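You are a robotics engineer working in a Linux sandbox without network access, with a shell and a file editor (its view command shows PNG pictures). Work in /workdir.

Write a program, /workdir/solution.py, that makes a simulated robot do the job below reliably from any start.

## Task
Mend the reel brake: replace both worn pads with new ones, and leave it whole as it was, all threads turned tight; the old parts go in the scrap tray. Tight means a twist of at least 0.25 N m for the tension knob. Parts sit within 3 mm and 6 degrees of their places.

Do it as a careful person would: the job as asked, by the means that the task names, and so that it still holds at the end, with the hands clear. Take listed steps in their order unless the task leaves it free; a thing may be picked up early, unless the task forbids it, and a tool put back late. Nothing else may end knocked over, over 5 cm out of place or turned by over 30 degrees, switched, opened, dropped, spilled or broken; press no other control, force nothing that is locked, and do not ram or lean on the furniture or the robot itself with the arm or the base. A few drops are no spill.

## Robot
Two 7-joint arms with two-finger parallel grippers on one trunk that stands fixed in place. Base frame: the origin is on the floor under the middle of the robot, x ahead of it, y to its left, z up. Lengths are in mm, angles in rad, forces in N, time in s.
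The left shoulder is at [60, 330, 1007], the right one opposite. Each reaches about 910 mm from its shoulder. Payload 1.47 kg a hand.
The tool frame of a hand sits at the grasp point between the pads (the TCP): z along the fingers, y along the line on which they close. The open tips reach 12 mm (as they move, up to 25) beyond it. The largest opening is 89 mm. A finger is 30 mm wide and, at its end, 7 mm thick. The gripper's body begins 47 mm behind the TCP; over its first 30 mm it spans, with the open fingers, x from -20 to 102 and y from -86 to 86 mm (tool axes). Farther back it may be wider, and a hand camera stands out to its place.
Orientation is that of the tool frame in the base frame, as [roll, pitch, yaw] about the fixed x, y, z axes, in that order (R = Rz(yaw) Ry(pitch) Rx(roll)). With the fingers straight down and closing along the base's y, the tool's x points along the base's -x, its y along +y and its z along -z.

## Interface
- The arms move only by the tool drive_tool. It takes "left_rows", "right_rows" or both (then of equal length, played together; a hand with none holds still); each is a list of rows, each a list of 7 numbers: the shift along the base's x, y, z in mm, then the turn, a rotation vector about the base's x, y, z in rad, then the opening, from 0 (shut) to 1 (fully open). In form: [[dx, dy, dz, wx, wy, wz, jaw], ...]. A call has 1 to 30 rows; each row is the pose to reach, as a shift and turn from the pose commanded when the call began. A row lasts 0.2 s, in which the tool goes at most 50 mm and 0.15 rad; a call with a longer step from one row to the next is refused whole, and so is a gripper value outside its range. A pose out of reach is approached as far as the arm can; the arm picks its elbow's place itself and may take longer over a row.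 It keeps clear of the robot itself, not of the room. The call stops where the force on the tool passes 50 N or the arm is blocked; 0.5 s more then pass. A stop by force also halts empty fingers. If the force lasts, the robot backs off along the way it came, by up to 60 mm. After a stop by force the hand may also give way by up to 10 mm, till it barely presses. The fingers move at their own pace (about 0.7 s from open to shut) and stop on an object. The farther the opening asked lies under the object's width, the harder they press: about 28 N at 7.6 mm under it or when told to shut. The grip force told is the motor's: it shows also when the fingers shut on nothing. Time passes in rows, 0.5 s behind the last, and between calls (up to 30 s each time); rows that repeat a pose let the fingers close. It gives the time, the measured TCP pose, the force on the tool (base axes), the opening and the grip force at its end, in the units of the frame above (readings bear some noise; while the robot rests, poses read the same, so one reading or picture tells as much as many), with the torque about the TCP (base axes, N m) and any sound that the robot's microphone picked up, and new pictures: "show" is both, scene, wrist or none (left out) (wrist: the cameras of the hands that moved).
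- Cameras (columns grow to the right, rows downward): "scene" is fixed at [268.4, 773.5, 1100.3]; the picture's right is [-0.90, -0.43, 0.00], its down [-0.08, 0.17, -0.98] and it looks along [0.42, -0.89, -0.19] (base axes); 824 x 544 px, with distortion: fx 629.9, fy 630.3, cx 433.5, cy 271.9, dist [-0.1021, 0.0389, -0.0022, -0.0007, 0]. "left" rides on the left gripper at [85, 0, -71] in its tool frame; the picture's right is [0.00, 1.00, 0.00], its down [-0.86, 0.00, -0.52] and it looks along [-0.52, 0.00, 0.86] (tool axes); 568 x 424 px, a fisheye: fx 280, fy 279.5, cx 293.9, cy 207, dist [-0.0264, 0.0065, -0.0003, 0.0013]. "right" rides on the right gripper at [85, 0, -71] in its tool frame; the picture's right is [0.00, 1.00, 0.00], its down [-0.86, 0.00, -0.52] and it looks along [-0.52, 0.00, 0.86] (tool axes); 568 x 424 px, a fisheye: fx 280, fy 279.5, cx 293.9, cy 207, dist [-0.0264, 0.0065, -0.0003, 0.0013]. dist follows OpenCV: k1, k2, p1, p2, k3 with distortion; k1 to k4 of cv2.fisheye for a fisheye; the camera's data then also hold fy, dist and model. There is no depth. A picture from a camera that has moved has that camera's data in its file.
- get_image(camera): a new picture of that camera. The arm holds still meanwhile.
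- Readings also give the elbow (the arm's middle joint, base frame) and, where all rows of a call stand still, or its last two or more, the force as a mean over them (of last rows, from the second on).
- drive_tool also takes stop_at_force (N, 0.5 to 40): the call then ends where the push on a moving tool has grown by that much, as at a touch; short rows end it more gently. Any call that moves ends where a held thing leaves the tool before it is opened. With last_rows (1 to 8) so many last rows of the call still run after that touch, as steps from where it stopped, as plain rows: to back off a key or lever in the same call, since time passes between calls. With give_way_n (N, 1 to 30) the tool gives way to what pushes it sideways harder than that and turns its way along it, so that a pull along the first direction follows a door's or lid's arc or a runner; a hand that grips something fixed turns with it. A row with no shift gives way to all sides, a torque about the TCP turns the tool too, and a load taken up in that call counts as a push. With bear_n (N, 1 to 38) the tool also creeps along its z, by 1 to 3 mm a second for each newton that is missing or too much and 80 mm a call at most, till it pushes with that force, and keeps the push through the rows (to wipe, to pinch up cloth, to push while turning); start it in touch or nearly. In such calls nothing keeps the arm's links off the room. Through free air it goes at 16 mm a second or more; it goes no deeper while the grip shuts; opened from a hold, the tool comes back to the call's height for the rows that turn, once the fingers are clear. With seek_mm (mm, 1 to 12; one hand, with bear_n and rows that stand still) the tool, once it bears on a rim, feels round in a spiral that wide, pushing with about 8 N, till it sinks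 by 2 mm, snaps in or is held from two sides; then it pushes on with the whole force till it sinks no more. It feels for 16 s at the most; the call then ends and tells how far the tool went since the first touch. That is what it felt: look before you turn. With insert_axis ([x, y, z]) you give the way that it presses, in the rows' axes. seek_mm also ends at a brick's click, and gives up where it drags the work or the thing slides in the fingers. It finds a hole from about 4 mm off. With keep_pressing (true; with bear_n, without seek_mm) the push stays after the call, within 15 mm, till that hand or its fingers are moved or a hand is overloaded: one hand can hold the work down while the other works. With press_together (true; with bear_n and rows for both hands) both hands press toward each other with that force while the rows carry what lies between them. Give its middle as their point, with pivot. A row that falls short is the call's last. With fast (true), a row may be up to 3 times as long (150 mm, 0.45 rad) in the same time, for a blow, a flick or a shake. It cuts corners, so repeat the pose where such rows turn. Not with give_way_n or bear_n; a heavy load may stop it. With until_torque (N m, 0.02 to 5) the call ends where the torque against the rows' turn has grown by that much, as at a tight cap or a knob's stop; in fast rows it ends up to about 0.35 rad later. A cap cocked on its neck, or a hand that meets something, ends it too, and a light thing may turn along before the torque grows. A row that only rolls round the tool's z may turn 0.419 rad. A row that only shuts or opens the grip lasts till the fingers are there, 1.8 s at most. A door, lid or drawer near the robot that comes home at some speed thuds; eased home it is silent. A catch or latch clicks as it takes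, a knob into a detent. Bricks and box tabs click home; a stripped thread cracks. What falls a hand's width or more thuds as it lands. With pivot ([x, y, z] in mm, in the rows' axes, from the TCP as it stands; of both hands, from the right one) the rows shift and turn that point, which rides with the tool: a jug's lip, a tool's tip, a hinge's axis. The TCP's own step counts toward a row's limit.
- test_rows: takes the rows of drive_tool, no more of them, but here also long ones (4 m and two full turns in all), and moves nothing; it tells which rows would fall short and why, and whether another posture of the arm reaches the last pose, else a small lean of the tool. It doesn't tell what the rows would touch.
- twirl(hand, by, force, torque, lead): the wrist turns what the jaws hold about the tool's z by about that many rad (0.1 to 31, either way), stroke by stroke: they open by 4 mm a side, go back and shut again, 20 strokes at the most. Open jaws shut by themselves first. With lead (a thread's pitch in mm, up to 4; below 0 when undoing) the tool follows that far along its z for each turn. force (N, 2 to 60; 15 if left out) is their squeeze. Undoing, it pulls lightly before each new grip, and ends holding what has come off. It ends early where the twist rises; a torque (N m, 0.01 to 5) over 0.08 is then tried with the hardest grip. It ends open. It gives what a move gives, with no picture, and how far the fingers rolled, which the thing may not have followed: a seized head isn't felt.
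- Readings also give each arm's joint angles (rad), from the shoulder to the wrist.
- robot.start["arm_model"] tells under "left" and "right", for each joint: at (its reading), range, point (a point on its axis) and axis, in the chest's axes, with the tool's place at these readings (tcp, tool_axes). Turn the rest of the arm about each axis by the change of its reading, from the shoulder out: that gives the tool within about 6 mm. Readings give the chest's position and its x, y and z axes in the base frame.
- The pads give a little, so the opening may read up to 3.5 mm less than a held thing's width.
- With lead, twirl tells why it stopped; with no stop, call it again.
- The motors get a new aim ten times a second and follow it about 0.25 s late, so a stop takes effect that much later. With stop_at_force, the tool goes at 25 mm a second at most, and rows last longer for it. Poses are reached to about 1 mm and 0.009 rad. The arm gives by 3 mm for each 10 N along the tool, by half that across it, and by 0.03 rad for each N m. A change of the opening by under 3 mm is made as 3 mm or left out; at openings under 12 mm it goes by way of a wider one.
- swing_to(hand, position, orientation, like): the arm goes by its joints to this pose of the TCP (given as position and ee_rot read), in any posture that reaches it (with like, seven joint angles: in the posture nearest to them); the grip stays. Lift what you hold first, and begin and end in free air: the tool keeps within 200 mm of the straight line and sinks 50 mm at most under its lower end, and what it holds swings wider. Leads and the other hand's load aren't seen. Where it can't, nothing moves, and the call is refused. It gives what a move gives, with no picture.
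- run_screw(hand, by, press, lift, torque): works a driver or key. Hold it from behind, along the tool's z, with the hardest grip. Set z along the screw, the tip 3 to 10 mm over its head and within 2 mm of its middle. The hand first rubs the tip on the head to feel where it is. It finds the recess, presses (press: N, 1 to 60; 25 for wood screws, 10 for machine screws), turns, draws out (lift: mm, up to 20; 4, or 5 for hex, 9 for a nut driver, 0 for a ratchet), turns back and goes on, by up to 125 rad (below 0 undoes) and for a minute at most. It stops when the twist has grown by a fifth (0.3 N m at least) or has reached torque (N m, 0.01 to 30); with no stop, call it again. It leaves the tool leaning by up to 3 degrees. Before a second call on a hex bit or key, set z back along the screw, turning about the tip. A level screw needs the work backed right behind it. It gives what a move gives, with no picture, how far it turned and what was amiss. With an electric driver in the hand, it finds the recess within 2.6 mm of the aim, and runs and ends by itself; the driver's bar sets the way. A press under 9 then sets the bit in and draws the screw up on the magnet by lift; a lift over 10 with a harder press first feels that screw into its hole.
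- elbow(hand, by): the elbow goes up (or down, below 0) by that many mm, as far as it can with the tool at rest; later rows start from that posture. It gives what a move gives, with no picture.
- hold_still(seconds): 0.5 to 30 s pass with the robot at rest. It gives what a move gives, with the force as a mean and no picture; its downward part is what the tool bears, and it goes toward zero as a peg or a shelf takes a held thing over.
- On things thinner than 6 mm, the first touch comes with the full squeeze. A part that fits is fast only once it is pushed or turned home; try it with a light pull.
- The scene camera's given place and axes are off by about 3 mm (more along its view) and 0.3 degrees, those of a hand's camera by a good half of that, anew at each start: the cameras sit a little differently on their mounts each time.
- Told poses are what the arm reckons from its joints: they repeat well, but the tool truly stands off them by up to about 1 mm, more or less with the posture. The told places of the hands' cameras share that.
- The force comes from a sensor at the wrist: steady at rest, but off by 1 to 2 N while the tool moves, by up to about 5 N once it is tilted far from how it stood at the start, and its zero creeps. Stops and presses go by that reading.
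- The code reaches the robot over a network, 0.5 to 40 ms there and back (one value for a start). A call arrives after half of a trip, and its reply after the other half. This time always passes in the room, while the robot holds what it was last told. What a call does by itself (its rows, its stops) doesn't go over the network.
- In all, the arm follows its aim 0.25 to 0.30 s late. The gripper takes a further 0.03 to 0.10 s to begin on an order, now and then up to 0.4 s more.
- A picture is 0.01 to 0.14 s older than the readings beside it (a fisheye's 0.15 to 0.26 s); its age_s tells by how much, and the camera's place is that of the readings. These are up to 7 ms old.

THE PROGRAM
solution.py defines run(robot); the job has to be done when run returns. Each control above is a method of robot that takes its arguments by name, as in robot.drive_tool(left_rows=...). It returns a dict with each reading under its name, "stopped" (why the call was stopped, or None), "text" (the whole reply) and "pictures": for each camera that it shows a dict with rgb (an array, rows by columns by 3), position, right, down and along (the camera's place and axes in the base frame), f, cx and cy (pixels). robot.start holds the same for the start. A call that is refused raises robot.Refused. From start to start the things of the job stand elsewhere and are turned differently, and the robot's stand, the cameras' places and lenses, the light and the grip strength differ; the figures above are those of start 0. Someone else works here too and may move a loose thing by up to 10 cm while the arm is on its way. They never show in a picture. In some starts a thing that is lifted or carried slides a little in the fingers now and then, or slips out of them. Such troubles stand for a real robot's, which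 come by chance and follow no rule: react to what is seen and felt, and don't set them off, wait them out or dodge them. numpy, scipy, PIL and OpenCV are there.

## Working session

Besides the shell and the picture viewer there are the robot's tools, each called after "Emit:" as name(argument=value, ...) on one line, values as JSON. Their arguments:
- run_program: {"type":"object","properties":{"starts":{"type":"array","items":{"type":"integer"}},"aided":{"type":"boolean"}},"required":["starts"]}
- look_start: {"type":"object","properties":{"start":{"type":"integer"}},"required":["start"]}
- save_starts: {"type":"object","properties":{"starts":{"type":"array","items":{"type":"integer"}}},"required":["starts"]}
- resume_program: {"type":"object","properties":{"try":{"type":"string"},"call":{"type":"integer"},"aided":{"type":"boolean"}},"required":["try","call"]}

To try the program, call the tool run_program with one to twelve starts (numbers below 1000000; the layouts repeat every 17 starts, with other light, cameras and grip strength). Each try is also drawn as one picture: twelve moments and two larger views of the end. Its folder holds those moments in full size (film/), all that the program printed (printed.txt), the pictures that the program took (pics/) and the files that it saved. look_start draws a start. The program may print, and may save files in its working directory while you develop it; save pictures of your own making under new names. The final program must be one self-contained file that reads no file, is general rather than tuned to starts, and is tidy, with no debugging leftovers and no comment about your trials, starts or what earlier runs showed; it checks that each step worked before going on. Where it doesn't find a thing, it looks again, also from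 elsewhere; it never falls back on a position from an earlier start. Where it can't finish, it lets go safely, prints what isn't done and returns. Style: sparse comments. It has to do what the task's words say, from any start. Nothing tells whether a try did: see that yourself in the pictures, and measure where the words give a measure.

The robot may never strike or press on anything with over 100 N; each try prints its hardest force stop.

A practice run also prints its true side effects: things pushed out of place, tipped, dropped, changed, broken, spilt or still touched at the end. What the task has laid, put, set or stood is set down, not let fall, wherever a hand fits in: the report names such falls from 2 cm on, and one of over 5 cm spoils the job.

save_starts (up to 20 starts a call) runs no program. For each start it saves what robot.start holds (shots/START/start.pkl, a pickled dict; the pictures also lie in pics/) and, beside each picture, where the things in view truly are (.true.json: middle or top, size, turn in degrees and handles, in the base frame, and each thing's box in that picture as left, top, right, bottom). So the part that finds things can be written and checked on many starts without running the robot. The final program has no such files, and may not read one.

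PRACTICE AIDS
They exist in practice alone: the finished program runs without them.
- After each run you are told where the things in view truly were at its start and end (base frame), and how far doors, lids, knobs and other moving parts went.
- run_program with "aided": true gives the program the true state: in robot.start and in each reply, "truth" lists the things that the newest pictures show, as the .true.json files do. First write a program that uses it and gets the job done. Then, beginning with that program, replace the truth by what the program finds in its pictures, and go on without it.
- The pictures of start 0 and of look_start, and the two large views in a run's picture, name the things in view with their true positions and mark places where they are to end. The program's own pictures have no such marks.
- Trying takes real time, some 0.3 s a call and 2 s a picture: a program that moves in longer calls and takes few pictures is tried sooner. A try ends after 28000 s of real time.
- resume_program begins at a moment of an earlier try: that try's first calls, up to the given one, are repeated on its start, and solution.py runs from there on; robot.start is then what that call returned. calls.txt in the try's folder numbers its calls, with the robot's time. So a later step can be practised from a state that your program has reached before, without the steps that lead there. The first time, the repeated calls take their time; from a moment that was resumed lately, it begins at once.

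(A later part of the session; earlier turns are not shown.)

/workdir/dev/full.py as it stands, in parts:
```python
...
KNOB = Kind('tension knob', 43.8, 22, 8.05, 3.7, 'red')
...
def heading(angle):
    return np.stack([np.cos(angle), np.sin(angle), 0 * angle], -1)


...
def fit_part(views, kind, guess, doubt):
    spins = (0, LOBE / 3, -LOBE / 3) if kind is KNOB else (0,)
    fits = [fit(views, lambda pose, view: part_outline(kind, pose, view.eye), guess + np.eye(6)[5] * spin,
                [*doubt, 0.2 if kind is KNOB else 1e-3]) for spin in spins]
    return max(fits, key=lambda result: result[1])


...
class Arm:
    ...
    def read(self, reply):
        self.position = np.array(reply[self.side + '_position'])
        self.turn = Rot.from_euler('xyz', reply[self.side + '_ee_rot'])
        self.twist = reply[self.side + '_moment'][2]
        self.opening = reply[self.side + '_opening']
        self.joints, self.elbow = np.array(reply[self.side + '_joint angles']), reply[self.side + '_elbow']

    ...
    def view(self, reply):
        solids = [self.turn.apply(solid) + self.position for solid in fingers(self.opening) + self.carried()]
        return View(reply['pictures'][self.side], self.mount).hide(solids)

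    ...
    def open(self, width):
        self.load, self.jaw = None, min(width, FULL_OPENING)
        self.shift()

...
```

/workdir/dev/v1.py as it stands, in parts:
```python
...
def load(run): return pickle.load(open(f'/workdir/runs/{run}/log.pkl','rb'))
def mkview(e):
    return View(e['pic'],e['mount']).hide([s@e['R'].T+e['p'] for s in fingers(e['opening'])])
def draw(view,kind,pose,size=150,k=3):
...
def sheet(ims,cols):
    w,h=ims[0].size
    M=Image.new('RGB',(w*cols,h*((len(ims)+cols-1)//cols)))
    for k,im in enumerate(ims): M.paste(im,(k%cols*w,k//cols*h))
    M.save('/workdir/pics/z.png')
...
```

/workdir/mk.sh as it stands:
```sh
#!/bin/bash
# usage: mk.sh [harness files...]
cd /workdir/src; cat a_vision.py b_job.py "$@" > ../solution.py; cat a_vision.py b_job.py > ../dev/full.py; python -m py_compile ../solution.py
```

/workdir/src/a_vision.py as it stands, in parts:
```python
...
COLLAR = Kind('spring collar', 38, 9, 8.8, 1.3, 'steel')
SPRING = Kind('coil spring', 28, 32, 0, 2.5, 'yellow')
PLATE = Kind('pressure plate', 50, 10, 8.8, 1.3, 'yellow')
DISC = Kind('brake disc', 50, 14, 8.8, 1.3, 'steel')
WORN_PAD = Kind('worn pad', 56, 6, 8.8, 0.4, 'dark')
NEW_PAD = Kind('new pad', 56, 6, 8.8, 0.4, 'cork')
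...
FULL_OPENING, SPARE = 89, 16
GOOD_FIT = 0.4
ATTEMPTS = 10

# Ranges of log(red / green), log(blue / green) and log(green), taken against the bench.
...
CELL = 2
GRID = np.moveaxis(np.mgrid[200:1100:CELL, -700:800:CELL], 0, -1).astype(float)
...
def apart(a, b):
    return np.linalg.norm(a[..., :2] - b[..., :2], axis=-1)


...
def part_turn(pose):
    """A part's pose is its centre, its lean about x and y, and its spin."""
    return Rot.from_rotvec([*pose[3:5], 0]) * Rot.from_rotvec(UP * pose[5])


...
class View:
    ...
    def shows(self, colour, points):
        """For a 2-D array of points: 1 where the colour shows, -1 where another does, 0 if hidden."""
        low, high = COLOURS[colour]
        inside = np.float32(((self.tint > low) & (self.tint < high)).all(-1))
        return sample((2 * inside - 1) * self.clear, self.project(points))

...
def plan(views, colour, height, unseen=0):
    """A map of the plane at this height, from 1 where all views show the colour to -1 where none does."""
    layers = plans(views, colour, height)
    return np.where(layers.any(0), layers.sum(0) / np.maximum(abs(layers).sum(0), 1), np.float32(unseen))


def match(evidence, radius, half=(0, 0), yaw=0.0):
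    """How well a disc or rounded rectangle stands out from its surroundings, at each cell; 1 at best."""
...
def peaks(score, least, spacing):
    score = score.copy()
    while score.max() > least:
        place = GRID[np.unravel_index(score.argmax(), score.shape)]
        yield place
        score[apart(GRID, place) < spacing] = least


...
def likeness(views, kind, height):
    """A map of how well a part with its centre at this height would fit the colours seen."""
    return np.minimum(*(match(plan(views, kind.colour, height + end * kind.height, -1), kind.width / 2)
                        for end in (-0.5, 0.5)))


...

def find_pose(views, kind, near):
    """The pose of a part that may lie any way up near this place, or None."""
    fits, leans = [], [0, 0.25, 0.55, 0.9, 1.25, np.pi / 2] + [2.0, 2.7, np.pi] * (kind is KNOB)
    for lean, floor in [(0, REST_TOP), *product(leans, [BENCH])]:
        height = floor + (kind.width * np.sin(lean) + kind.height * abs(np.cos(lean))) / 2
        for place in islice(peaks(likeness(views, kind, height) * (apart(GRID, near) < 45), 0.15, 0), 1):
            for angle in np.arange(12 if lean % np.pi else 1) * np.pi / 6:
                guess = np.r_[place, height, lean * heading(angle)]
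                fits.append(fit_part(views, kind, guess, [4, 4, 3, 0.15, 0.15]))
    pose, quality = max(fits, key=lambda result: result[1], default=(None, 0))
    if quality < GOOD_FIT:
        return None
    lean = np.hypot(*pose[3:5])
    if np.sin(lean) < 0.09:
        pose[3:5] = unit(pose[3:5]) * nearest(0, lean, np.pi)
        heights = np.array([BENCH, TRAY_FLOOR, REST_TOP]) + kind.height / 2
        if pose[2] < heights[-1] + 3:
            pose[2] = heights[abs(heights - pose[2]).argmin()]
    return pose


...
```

```bash
cd /workdir && for s in 0 9 12 10; do echo "== $s"; grep -E 'DROP|MISHAP|find_pose|found|grip|CRASH|confirm tens' runs/022_start$s/log.txt | sed -E 's/array\(//g; s/ +/ /g' | awk -v s=$s '{t=$1+0} s!=10 || t>930' | cut -c1-150 | head -$([ $s = 0 -o $s = 9 ] && echo 9 || echo 22); done
```

```text
== 0
 78 grip l tension knob o 44.0 rel 308.0 tilt 0.0 level 0.00 f [-2.1 2. 0.8]
 162 !! DROP tension knob park [683. 95.8 929.1]
 163 !! MISHAP park it slipped out of the fingers 
 191 !! MISHAP search it is nowhere to be seen 
 208 !! MISHAP unscrew it is not on the spindle 
 244 !! MISHAP search it is nowhere to be seen 
 263 !! MISHAP unscrew it is not on the spindle 
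 296 !! MISHAP search it is nowhere to be seen 
 315 !! MISHAP unscrew it is not on the spindle 
== 9
 96 grip r tension knob o 43.9 rel 59.0 tilt 0.0 level 0.00 f [-2.2 -0.8 2.1]
 190 !! DROP tension knob park [586.8 -28.1 928.4]
 190 !! MISHAP park it slipped out of the fingers 
 206 !! MISHAP unscrew it is not on the spindle 
 243 !! MISHAP search it is nowhere to be seen 
 269 !! MISHAP unscrew it is not on the spindle 
 306 !! MISHAP search it is nowhere to be seen 
 329 !! MISHAP unscrew it is not on the spindle 
 371 !! MISHAP search it is nowhere to be seen 
== 12
 98 grip l tension knob o 43.9 rel 306.0 tilt 0.0 level 0.00 f [ 2.4 -2.3 -0.1]
 183 !! DROP tension knob park [634.4 93.6 929.2]
 184 !! MISHAP park it slipped out of the fingers 
 200 find_pose tension knob 3 [686. 270.] ([687.8, 272.8, 751. ]), [179.9, 4.7])) q 0.77 true None
 200 found loose 
 222 grip l tension knob o 44.5 rel 100.0 tilt 0.63 level -2.51 f [-0.3 0.1 0.1]
 224 !! DROP tension knob park [685.9 282.2 803.7]
 225 !! MISHAP park it slipped out of the fingers 
 244 find_pose tension knob 3 [674. 280.] ([676.5, 277.9, 751. ]), [179.9, -5.2])) q 0.77 true ([677., 279., 751.]), 180)
 244 found loose err [-0.5 -1.1 0. ] tilt 180
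 266 grip l tension knob o 44.5 rel 94.0 tilt 0.63 level -2.51 f [-0.4 0.1 0.2]
 277 !! MISHAP park it is not where it was 
 295 find_pose tension knob 3 [668. 394.] None q 0.35 true ([666., 395., 762.]), 90)
 339 !! MISHAP search it is nowhere to be seen 
 362 !! MISHAP unscrew it is not on the spindle 
 394 find_pose tension knob 3 [666. 406.] None q 0.36 true ([666., 395., 762.]), 90)
 435 !! MISHAP search it is nowhere to be seen 
 457 !! MISHAP unscrew it is not on the spindle 
 489 find_pose tension knob 3 [666. 408.] None q 0.34 true ([666., 395., 762.]), 90)
 528 !! MISHAP search it is nowhere to be seen 
 551 !! MISHAP unscrew it is not on the spindle 
 584 find_pose tension knob 3 [666. 406.] None q 0.33 true ([666., 395., 762.]), 90)
== 10
 933 grip l tension knob o 44.5 rel 99.0 tilt 0.63 level -2.51 f [-1.2 -1.2 1.2]
 944 !! MISHAP park it is not where it was 
 962 find_pose tension knob 3 [632. 250.] None q 0.35 true ([630., 252., 762.]), 90)
 1006 !! MISHAP search it is nowhere to be seen 
 1029 !! MISHAP unscrew it is not on the spindle 
 1061 find_pose tension knob 3 [628. 262.] None q 0.38 true ([630., 252., 762.]), 90)
 1102 !! MISHAP search it is nowhere to be seen 
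 1125 !! MISHAP unscrew it is not on the spindle 
 1156 find_pose tension knob 3 [630. 264.] ([631.1, 248.6, 760.2]), [-69.5, 48.4])) q 0.40 true ([630., 252., 762.]), 90)
 1156 found loose err [ 1.1 -3.4 -1.8] tilt 90
 1181 grip l tension knob o 50.7 rel 298.0 tilt -0.98 level 0.50 f [-1. -2.1 1.8]
 1200 confirm tension knob [619.9 263. 751. ] moved 3.0 q 0.79 err [ 0.9 -0. 0. ] tilt 0
 1206 confirm tension knob [619.6 263.5 751. ] moved 0.6 q 0.75 err [0.6 0.5 0. ] tilt 0
 1214 grip l tension knob o 43.9 rel 127.0 tilt 0.0 level 0.00 f [-0.3 0.4 0.9]
 1216 !! MISHAP put_on it slipped out of the fingers [] 
 1235 find_pose tension knob 3 [694. 254.] ([695.3, 250.8, 751. ]), [180. , 0.7])) q 0.78 true None
 1235 found loose 
 1260 grip l tension knob o 44.5 rel 71.0 tilt 0.63 level -2.51 f [-1.2 -0.5 1.2]
 1273 !! MISHAP park it is not where it was 
 1273 !! MISHAP park it is not where it was 
```

```bash
cd /workdir && for s in 6 8 16 2; do echo "== $s"; grep -E 'DROP|MISHAP|find_pose|grip|CRASH|!! off' runs/022_start$s/log.txt | sed -E 's/array\(//g; s/ +/ /g' | awk -v s=$s '{t=$1+0} (s==6&&t>520)||(s==8&&t>385&&t<450)||(s==16&&t>1180&&t<1300)||(s==2&&t>300&&t<460)' | cut -c1-150 | head -15; done; cd dev; cat > w6.py <<'EOF'
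from v1 import *
np.set_printoptions(precision=2,suppress=True,linewidth=200)
L=load('022_start12')
V=[mkview(e) for e in L if e['t']<295.6][-3:]
best=max((fit_part(V,KNOB,np.r_[666,395,762,np.pi/2*heading(np.array(a))[:2],0],[2,2,1,.2,.2]) for a in np.arange(24)*np.pi/12),key=lambda r:r[1]); print(best)
sheet([draw(v,KNOB,best[0],110,4) for v in V],3)
EOF
python w6.py
```

```text
== 6
 536 find_pose brake disc 3 [586. -16.] ([585.5, -16. , 762.7]), [ -0.1, -88.6])) q 0.47 true None
 554 !! MISHAP pick_up the fingers did not shut on it 
 584 find_pose brake disc 3 [586. -16.] ([589.5, -18. , 768.1]), [ -0.1, -73. ])) q 0.44 true None
 597 !! MISHAP pick_up the fingers did not shut on it 
 619 find_pose brake disc 3 [586. -14.] ([585.5, -15.7, 763.2]), [ -0.1, -89.4])) q 0.47 true None
 638 !! MISHAP pick_up the fingers did not shut on it 
 668 find_pose brake disc 3 [586. -16.] ([585.3, -18.2, 764.4]), [ 0.8, 91.3])) q 0.44 true None
 686 !! MISHAP pick_up the fingers did not shut on it 
 715 find_pose brake disc 3 [586. -14.] ([585.3, -12.7, 765.7]), [-0.2, 91.3])) q 0.42 true None
 733 !! MISHAP pick_up the fingers did not shut on it 
 762 find_pose brake disc 3 [586. -14.] ([589.7, -17.4, 767.9]), [ -0.6, -73.6])) q 0.48 true None
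 776 !! MISHAP pick_up the fingers did not shut on it 
 800 find_pose brake disc 3 [586. -14.] ([589.6, -17.3, 767.5]), [ -0.5, -73.5])) q 0.46 true None
 814 !! MISHAP pick_up the fingers did not shut on it 
 837 find_pose brake disc 3 [586. -14.] ([585.5, -15.7, 763.2]), [-0.2, 91.4])) q 0.42 true None
== 8
 386 find_pose worn pad 3 [470. -24.] ([468.8, -23.3, 743. ]), [-0., -0.])) q 0.59 true ([470., -24., 743.]), 0)
 402 grip r worn pad o 55.7 rel 200.0 tilt -0.3 level -0.30 f [ 0.2 -0.6 0.1]
 404 !! DROP worn pad scrap [465.8 -33.1 828. ]
 405 !! MISHAP scrap it slipped out of the fingers 
 426 find_pose worn pad 3 [462. -30.] ([462.5, -35. , 760.3]), [-35.8, 23.7])) q 0.57 true ([463., -36., 761.]), 42)
 446 !! MISHAP pick_up something is in the way of the fingers 
== 16
 1190 !! MISHAP pick_up the fingers did not shut on it 
 1221 find_pose brake disc 3 [536. 78.] ([534.4, 105.6, 763. ]), [ 0.9, -87.9])) q 0.41 true ([673., 184., 765.]), 90)
 1234 !! off pick_up left [522.2 105.5 780. -3.1 -1. ] e [-1. 18.1 1.4] f [-11.6 25.2 11.9] {}
 1234 !! MISHAP pick_up the fingers did not shut on it 
 1236 !! off recover left [522.2 105.5 780. -3.1 -1. ] e [-0.6 17.7 1.3] f [-0.5 -0.2 -0.9] {}
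 1259 find_pose brake disc 3 [536. 76.] ([540. , 81.1, 767.5]), [ -0.4, -72.4])) q 0.45 true ([673., 184., 765.]), 90)
 1274 !! MISHAP pick_up the fingers did not shut on it 
 1297 find_pose brake disc 3 [534. 84.] ([534. , 106.5, 762.4]), [ 0.6, -88.9])) q 0.42 true ([673., 184., 765.]), 90)
== 2
 305 grip r worn pad o 55.6 rel 50.0 tilt 0.63 level 0.63 f [ 0.3 0.8 -0.2]
 342 grip l brake disc o 49.1 rel 50.0 tilt 0.63 level 0.63 f [1.1 0. 1.2]
 375 grip r worn pad o 55.6 rel 50.0 tilt 0.63 level 0.63 f [ 0.5 0.8 -0.3]
 381 !! DROP worn pad scrap [593.6 -0.2 921.9]
 382 !! MISHAP scrap it slipped out of the fingers 
 400 find_pose worn pad 3 [ 530. -110.] ([ 529.5, -109.9, 743. ]), [-0., -0.])) q 0.79 true ([ 528., -111., 743.]), 0)
 421 grip r worn pad o 54.9 rel 50.0 tilt 0.63 level 0.63 f [0.3 1. 0.4]
 424 !! DROP worn pad scrap [ 629.8 -192.3 795.9]
 425 !! MISHAP scrap it slipped out of the fingers 
 445 find_pose worn pad 3 [ 634. -186.] ([ 630.2, -196.6, 766. ]), [33.9, -2.4])) q 0.54 true ([ 629., -198., 767.]), 30)
(array([665.74, 394.29, 761.76,  -1.36,   0.78,   0.54]), np.float64(0.5848720338609483))
```

View /workdir/pics/z.png

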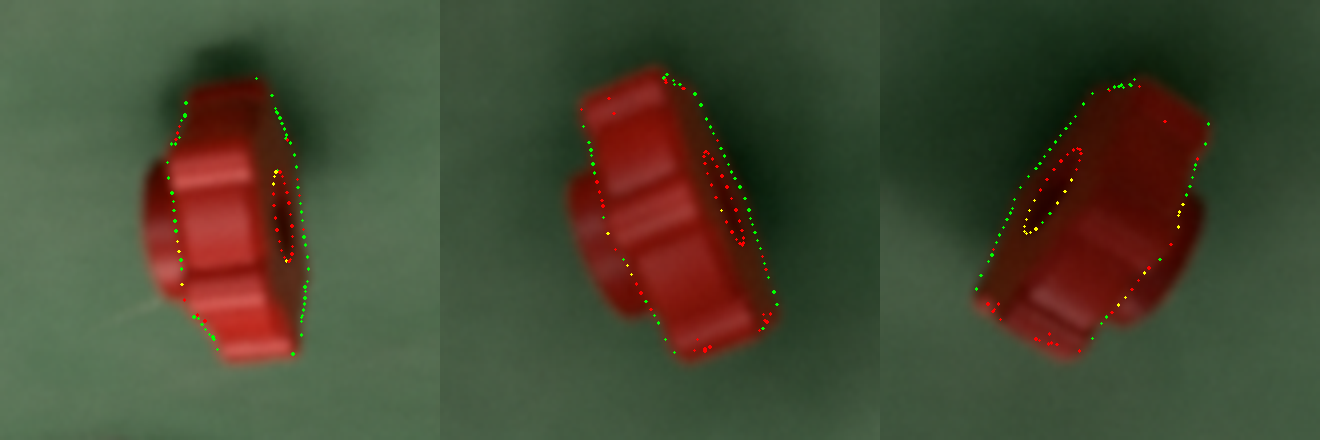

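```bash
cd /workdir && grep -E 'DROP|MISHAP|find_pose|grip|CRASH|!! off' runs/022_start8/log.txt | sed -E 's/array\(//g; s/ +/ /g' | awk '{t=$1+0} t>440' | cut -c1-140 | head -12;  grep -E 'DROP|MISHAP' runs/022_start6/log.txt | head -9 | cut -c1-100; grep -E 'DROP|MISHAP' runs/022_start16/log.txt | head -22 | tail -8| cut -c1-100; cd dev; python - <<'EOF'
from v1 import *
L=load('022_start6'); ims=[]
for t in (515,527):
    e=min(L,key=lambda e:abs(e['t']-t)); ims.append(Image.fromarray(np.asarray(e['pic']['rgb'],np.uint8)))
print([(round(e['t']),t['centre'],t['tilt']) for e in L if e['t']>500 for t in e['truth'] if t['name']=='brake disc'][:3])
L=load('022_start8')
for t in (418,426):
    e=min(L,key=lambda e:abs(e['t']-t)); ims.append(Image.fromarray(np.asarray(e['pic']['rgb'],np.uint8)))
sheet(ims,2)
EOF
```

```text
 446 !! MISHAP pick_up something is in the way of the fingers 
 467 find_pose worn pad 3 [462. -30.] ([461.2, -35.6, 758. ]), [-29.7, 21.8])) q 0.44 true ([463., -36., 761.]), 42)
 483 !! MISHAP pick_up the fingers cannot get at it 
 506 find_pose worn pad 3 [462. -30.] ([461.1, -36. , 757.3]), [-29.2, 19.5])) q 0.46 true ([463., -36., 761.]), 42)
 520 !! MISHAP pick_up the fingers cannot get at it 
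 542 find_pose worn pad 3 [462. -30.] ([461.5, -35.8, 757.7]), [-29.8, 21.3])) q 0.44 true ([463., -36., 761.]), 42)
 557 !! MISHAP pick_up the fingers cannot get at it 
 577 find_pose worn pad 3 [460. -32.] ([462.5, -34.7, 760.1]), [-35.7, 23.9])) q 0.56 true ([463., -36., 761.]), 42)
 597 !! MISHAP pick_up something is in the way of the fingers 
 618 find_pose worn pad 3 [462. -30.] ([461.5, -35.8, 758. ]), [-29.9, 21.4])) q 0.45 true ([463., -36., 761.]), 42)
 634 !! MISHAP pick_up the fingers cannot get at it 
 656 find_pose worn pad 3 [462. -30.] ([461.3, -36.1, 757.4]), [-29.2, 19.5])) q 0.45 true ([463., -36., 761.]), 42)
  469 !! DROP brake disc put_on [633.1  -0.9 924.1]
  470 !! MISHAP put_on it slipped out of the fingers [] 
  505 !! MISHAP pick_up the fingers did not shut on it  
  554 !! MISHAP pick_up the fingers did not shut on it  
  597 !! MISHAP pick_up the fingers did not shut on it  
  638 !! MISHAP pick_up the fingers did not shut on it  
  686 !! MISHAP pick_up the fingers did not shut on it  
  733 !! MISHAP pick_up the fingers did not shut on it  
  776 !! MISHAP pick_up the fingers did not shut on it  
 1069 !! MISHAP pick_up the fingers cannot get at it  
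 1190 !! MISHAP pick_up the fingers did not shut on it  
 1234 !! MISHAP pick_up the fingers did not shut on it  
 1274 !! MISHAP pick_up the fingers did not shut on it  
 1315 !! MISHAP pick_up the fingers did not shut on it  
 1365 !! MISHAP pick_up the fingers did not shut on it  
 1414 !! MISHAP pick_up the fingers did not shut on it  
 1557 !! MISHAP pick_up the fingers cannot get at it  
[]
```

View /workdir/pics/z.png

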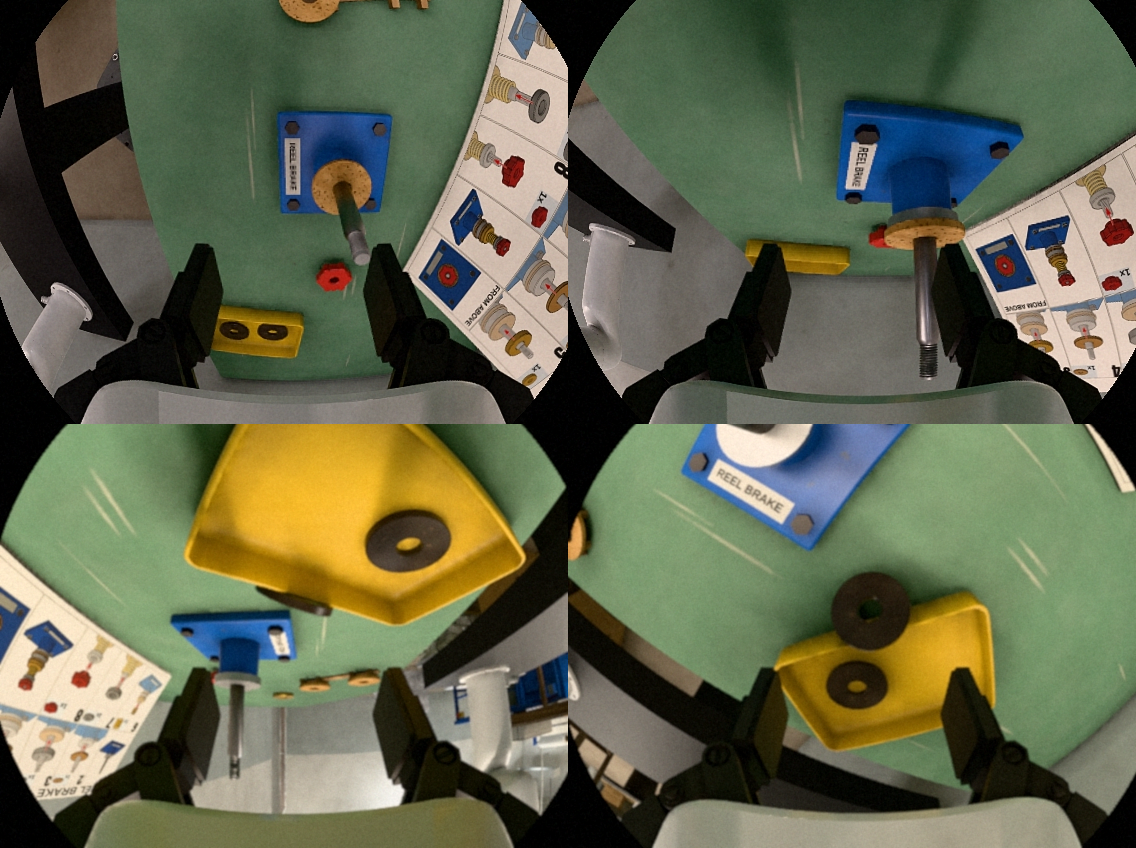

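```bash
cd /workdir && python - <<'EOF'
p='src/a_vision.py'; s=open(p).read()
def rep(a,b):
    global s
    assert s.count(a)==1,(s.count(a),a)
    s=s.replace(a,b)
rep("""        for place in islice(peaks(likeness(views, kind, height) * (apart(GRID, near) < 45), 0.15, 0), 1):
""","""        blob = np.float32(np.maximum(plan(views, kind.colour, height), 0) * (apart(GRID, near) < 55))
        for place in islice(peaks(cv2.GaussianBlur(blob, (0, 0), kind.width / 3 / CELL), 0.03, 0), 1):
""")
rep("""    pose, quality = max(fits, key=lambda result: result[1], default=(None, 0))
""","""    fits = [(pose, quality) for pose, quality in fits if filled(views, kind, pose) > FILL]
    pose, quality = max(fits, key=lambda result: result[1], default=(None, 0))
""")
rep("""def find_pose(""",'''def filled(views, kind, pose):
    """The share of a part at this pose through which neither the bench nor the base shows."""
    ring = 0.4 * kind.width * heading(np.arange(36) * np.pi / 18)
    points = part_turn(pose).apply(ring)[None] + pose[:3]
    ground = np.array([np.maximum(view.shows('bench', points), view.shows('blue', points)) for view in views])
    return np.sum(ground < 0) / max(np.count_nonzero(ground), 1)


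def find_pose(''')
rep("GOOD_FIT = 0.4\n","GOOD_FIT = 0.4\nFILL = -1\n")
open(p,'w').write(s)
EOF
./mk.sh; cd dev; nproc; cat > w4.py <<'EOF'
from v1 import *
import re,glob,time,full
from multiprocessing import Pool
cv2.setNumThreads(1)
np.set_printoptions(precision=1,suppress=True,linewidth=200)
KINDS={k.name:k for k in (KNOB,COLLAR,SPRING,PLATE,DISC,WORN_PAD,NEW_PAD)}
def work(d):
    L=None; out=[]; seen=[]
    for l in open(d+'/log.txt'):
        m=re.match(r' *(\d+) +find_pose (\w+ \w+) (\d) \[(.*?)\].* q (\S+) true (.*)',l)
        if m:
            near=np.array(m[4].split(),float); kind=KINDS[m[2]]
            if sum(k is kind and apart(near,n)<15 for k,n in seen)>1: continue
            seen.append((kind,near))
            L=L or load(d.split('/')[-1]); es=[e for e in L if e['t']<=int(m[1])+0.6][-int(m[3]):]
            nm={'new pad':'brake pad'}.get(kind.name,kind.name)
            T=[t for e in L if abs(e['t']-int(m[1]))<30 for t in e['truth'] if t['name']==nm and apart(np.array(t['centre']),near)<40]
            V=[mkview(e) for e in es]
            p=find_pose(V,kind,near)
            q=0 if p is None else fit_part(V,kind,p,[1,1,1,.01,.01])[1]
            f=0 if p is None else filled(V,kind,p)
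            err=None if p is None or not T else min(np.linalg.norm(p[:3]-t['centre']) for t in T)
            out.append((d[-11:],m[1],kind.name,q,float(m[5]),f,err,T[0]['tilt'] if T else None,None if p is None else round(np.degrees(np.hypot(*p[3:5])))))
    return out
if __name__=='__main__':
    R=sum(Pool(4).map(work,sorted(glob.glob('/workdir/runs/019_*')+glob.glob('/workdir/runs/022_*')),1),[])
    pickle.dump(R,open('w4.pkl','wb')); print(len(R))
    for r in R:
        if r[6] is None or r[6]>2.5 or r[3]<0.55 or r[5]<0.85 or r[3]<r[4]-0.08: print(*r[:3],'q %.2f was %.2f fill %.2f'%r[3:6],'err',r[6] and round(r[6],1),'tilt',r[7],r[8])
EOF
time python w4.py
```

```text
2
Still running in the background as job /tmp/bash_jobs.1000/c71be1c6a8d5 (pid 5867).
```

```bash
cat /tmp/bash_jobs.1000/c71be1c6a8d5/stdout | cut -c1-120; tail -3 /tmp/bash_jobs.1000/c71be1c6a8d5/stderr
```

```text
2
142
/019_start0 216 spring collar q 0.61 was 0.71 fill 1.00 err 0.3 tilt 22 24
/019_start0 342 worn pad q 0.00 was 0.02 fill 0.00 err None tilt None None
/019_start0 359 worn pad q 0.00 was 0.10 fill 0.00 err None tilt None None
/019_start0 459 worn pad q 0.00 was 0.24 fill 0.00 err None tilt None None
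/019_start0 492 worn pad q 0.00 was 0.11 fill 0.00 err None tilt None None
/019_start0 517 worn pad q 0.00 was 0.33 fill 0.00 err None tilt None None
/019_start0 547 worn pad q 0.00 was 0.07 fill 0.00 err None tilt None None
/019_start0 569 worn pad q 0.00 was 0.11 fill 0.00 err None tilt None None
019_start10 499 worn pad q 0.00 was 0.25 fill 0.00 err None tilt None None
019_start10 523 worn pad q 0.00 was 0.16 fill 0.00 err None tilt None None
019_start10 563 worn pad q 0.00 was 0.14 fill 0.00 err None tilt None None
019_start13 239 coil spring q 0.52 was 0.56 fill 1.00 err 2.9 tilt 90 92
019_start13 340 worn pad q 0.00 was 0.14 fill 0.00 err None tilt None None
019_start13 364 worn pad q 0.00 was 0.33 fill 0.00 err None tilt None None
019_start13 390 worn pad q 0.00 was 0.08 fill 0.00 err None tilt None None
019_start13 415 worn pad q 0.73 was 0.84 fill 1.00 err 0.7 tilt 0 0
019_start13 457 worn pad q 0.00 was 0.14 fill 0.00 err None tilt None None
019_start13 483 worn pad q 0.00 was 0.10 fill 0.00 err None tilt None None
019_start13 508 worn pad q 0.00 was 0.23 fill 0.00 err None tilt None None
019_start13 541 worn pad q 0.00 was 0.09 fill 0.00 err None tilt None None
019_start13 585 worn pad q 0.00 was 0.13 fill 0.00 err None tilt None None
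019_start13 609 worn pad q 0.00 was 0.31 fill 0.00 err None tilt None None
019_start13 638 worn pad q 0.00 was 0.15 fill 0.00 err None tilt None None
019_start13 663 worn pad q 0.00 was 0.09 fill 0.00 err None tilt None None
019_start13 693 worn pad q 0.00 was 0.10 fill 0.00 err None tilt None None
019_start13 717 worn pad q 0.00 was 0.18 fill 0.00 err None tilt None None
019_start13 759 worn pad q 0.00 was 0.15 fill 0.00 err None tilt None None
019_start13 787 worn pad q 0.00 was 0.16 fill 0.00 err None tilt None None
019_start13 812 worn pad q 0.00 was 0.08 fill 0.00 err None tilt None None
019_start13 861 worn pad q 0.00 was 0.11 fill 0.00 err None tilt None None
019_start13 884 worn pad q 0.00 was 0.18 fill 0.00 err None tilt None None
019_start13 950 worn pad q 0.00 was 0.30 fill 0.00 err None tilt None None
019_start13 970 worn pad q 0.00 was 0.31 fill 0.00 err None tilt None None
019_start15 226 spring collar q 0.58 was 0.66 fill 1.00 err 0.8 tilt 0 0
019_start15 264 spring collar q 0.00 was 0.35 fill 0.00 err None tilt None None
/019_start6 354 worn pad q 0.00 was 0.19 fill 0.00 err None tilt None None
/019_start6 379 worn pad q 0.00 was 0.35 fill 0.00 err None tilt None None
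/022_start1 745 tension knob q 0.80 was 0.79 fill 1.00 err None tilt None 180
022_start10 331 worn pad q 0.80 was 0.80 fill 1.00 err None tilt None 0
022_start10 962 tension knob q 0.00 was 0.35 fill 0.00 err None tilt 90 None
022_start10 1061 tension knob q 0.00 was 0.38 fill 0.00 err None tilt 90 None
022_start10 1235 tension knob q 0.80 was 0.78 fill 1.00 err None tilt None 180
022_start12 200 tension knob q 0.76 was 0.77 fill 1.00 err None tilt None 180
022_start12 295 tension knob q 0.00 was 0.35 fill 0.00 err None tilt 90 None
022_start12 394 tension knob q 0.00 was 0.36 fill 0.00 err None tilt 90 None
022_start15 602 new pad q 0.77 was 0.79 fill 1.00 err None tilt None 13
022_start16 279 tension knob q 0.51 was 0.62 fill 1.00 err 2.5 tilt 90 90
022_start16 439 worn pad q 0.00 was 0.28 fill 0.00 err None tilt None None
022_start16 810 brake disc q 0.44 was 0.29 fill 1.00 err 55.1 tilt 90 88
022_start16 832 brake disc q 0.42 was 0.39 fill 0.74 err None tilt None 77
022_start16 857 brake disc q 0.00 was 0.31 fill 0.00 err None tilt None None
022_start16 878 brake disc q 0.00 was 0.25 fill 0.00 err None tilt 90 None
022_start16 908 brake disc q 0.42 was 0.45 fill 1.00 err None tilt None 43
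022_start16 947 brake disc q 0.00 was 0.33 fill 0.00 err None tilt None None
022_start16 968 brake disc q 0.00 was 0.25 fill 0.00 err None tilt 90 None
022_start16 998 brake disc q 0.00 was 0.29 fill 0.00 err None tilt 90 None
022_start16 1019 brake disc q 0.40 was 0.36 fill 0.69 err None tilt None 91
022_start16 1048 brake disc q 0.00 was 0.34 fill 0.00 err None tilt None None
022_start16 1060 brake disc q 0.60 was 0.45 fill 1.00 err None tilt None 69
022_start16 1149 brake disc q 0.00 was 0.30 fill 0.00 err None tilt 90 None
022_start16 1468 brake disc q 0.00 was 0.29 fill 0.00 err None tilt 90 None
/022_start2 400 worn pad q 0.69 was 0.79 fill 1.00 err 1.9 tilt 0 0
/022_start2 445 worn pad q 0.47 was 0.54 fill 1.00 err 2.3 tilt 30 35
/022_start5 464 brake disc q 0.41 was 0.40 fill 0.71 err None tilt None 89
/022_start5 480 brake disc q 0.00 was 0.28 fill 0.00 err None tilt None None
/022_start5 498 brake disc q 0.51 was 0.37 fill 1.00 err None tilt None 75
/022_start5 611 worn pad q 0.81 was 0.84 fill 1.00 err None tilt None 0
/022_start6 488 brake disc q 0.42 was 0.47 fill 0.81 err None tilt None 88
/022_start6 536 brake disc q 0.41 was 0.47 fill 0.76 err None tilt None 92
/022_start8 386 worn pad q 0.00 was 0.59 fill 0.00 err None tilt 0 None
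real	11m48.547s
user	22m17.577s
sys	0m12.267s
```

```bash
cd /workdir/dev && grep -E 'find_pose|DROP' ../runs/022_start16/log.txt | sed -E 's/array\(//g; s/ +/ /g' | awk '$1>770 && $1<1160' | cut -c1-130;  cat > w6.py <<'EOF'
from v1 import *
np.set_printoptions(precision=2,suppress=True,linewidth=200)
ims=[]
for run,t,kind,c in (('022_start16',878,DISC,[673,184,765]),('022_start16',1060,DISC,[673,184,765]),('022_start5',498,DISC,None)):
    L=load(run); es=[e for e in L if e['t']<t+.6][-3:]
    V=[mkview(e) for e in es]
    if c is None: c=[t for e in L if abs(e['t']-498)<70 for t in e['truth'] if t['name']=='brake disc']; print(c[:1]); c=c[0]['centre']
    best=max((fit_part(V,kind,np.r_[c,np.pi/2*heading(np.array(a))[:2],0],[2,2,1,.2,.2]) for a in np.arange(12)*np.pi/12),key=lambda r:r[1]); print(best)
    ims+=[draw(v,kind,best[0],130,2) for v in V]
sheet(ims,3)
EOF
python w6.py
```

```text
 791 !! DROP brake disc put_on [600.3 112.1 925.1]
 810 find_pose brake disc 3 [696. 178.] None q 0.29 true ([673., 184., 765.]), 90)
 832 find_pose brake disc 3 [536. 76.] None q 0.39 true ([673., 184., 765.]), 90)
 857 find_pose brake disc 3 [720. 224.] None q 0.31 true ([673., 184., 765.]), 90)
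 878 find_pose brake disc 3 [662. 190.] None q 0.25 true ([673., 184., 765.]), 90)
 908 find_pose brake disc 2 [732. 42.] ([746.4, 58.1, 763.5]), [ 60.6, -29.2])) q 0.45 true ([673., 184., 765.]), 90)
 947 find_pose brake disc 3 [720. 224.] None q 0.33 true ([673., 184., 765.]), 90)
 968 find_pose brake disc 3 [662. 190.] None q 0.25 true ([673., 184., 765.]), 90)
 998 find_pose brake disc 3 [694. 200.] None q 0.29 true ([673., 184., 765.]), 90)
 1019 find_pose brake disc 3 [536. 74.] None q 0.36 true ([673., 184., 765.]), 90)
 1048 find_pose brake disc 3 [708. 152.] None q 0.34 true ([673., 184., 765.]), 90)
 1060 find_pose brake disc 1 [732. 42.] ([744.7, 58.8, 764.1]), [ 59.8, -29.8])) q 0.45 true ([673., 184., 765.]), 90)
 1097 find_pose brake disc 3 [720. 224.] None q 0.30 true ([673., 184., 765.]), 90)
 1119 find_pose brake disc 3 [662. 192.] None q 0.25 true ([673., 184., 765.]), 90)
 1149 find_pose brake disc 3 [696. 198.] None q 0.30 true ([673., 184., 765.]), 90)
(array([673.21, 183.54, 764.47,   0.45,   1.49,   0.  ]), np.float64(0.5898103196812297))
(array([672.91, 183.77, 763.72,   0.5 ,   1.5 ,   0.  ]), np.float64(0.5440372219333401))
[{'name': 'brake disc', 'centre': [687.0, 355.0, 765.0], 'size': [50.0, 50.0, 14.0], 'yaw': -95.0, 'tilt': 90, 'foot_top_z': [730.0, 800.0]}]
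(array([686.98, 353.47, 764.51,   0.12,   1.58,   0.  ]), np.float64(0.3553497314453125))
```

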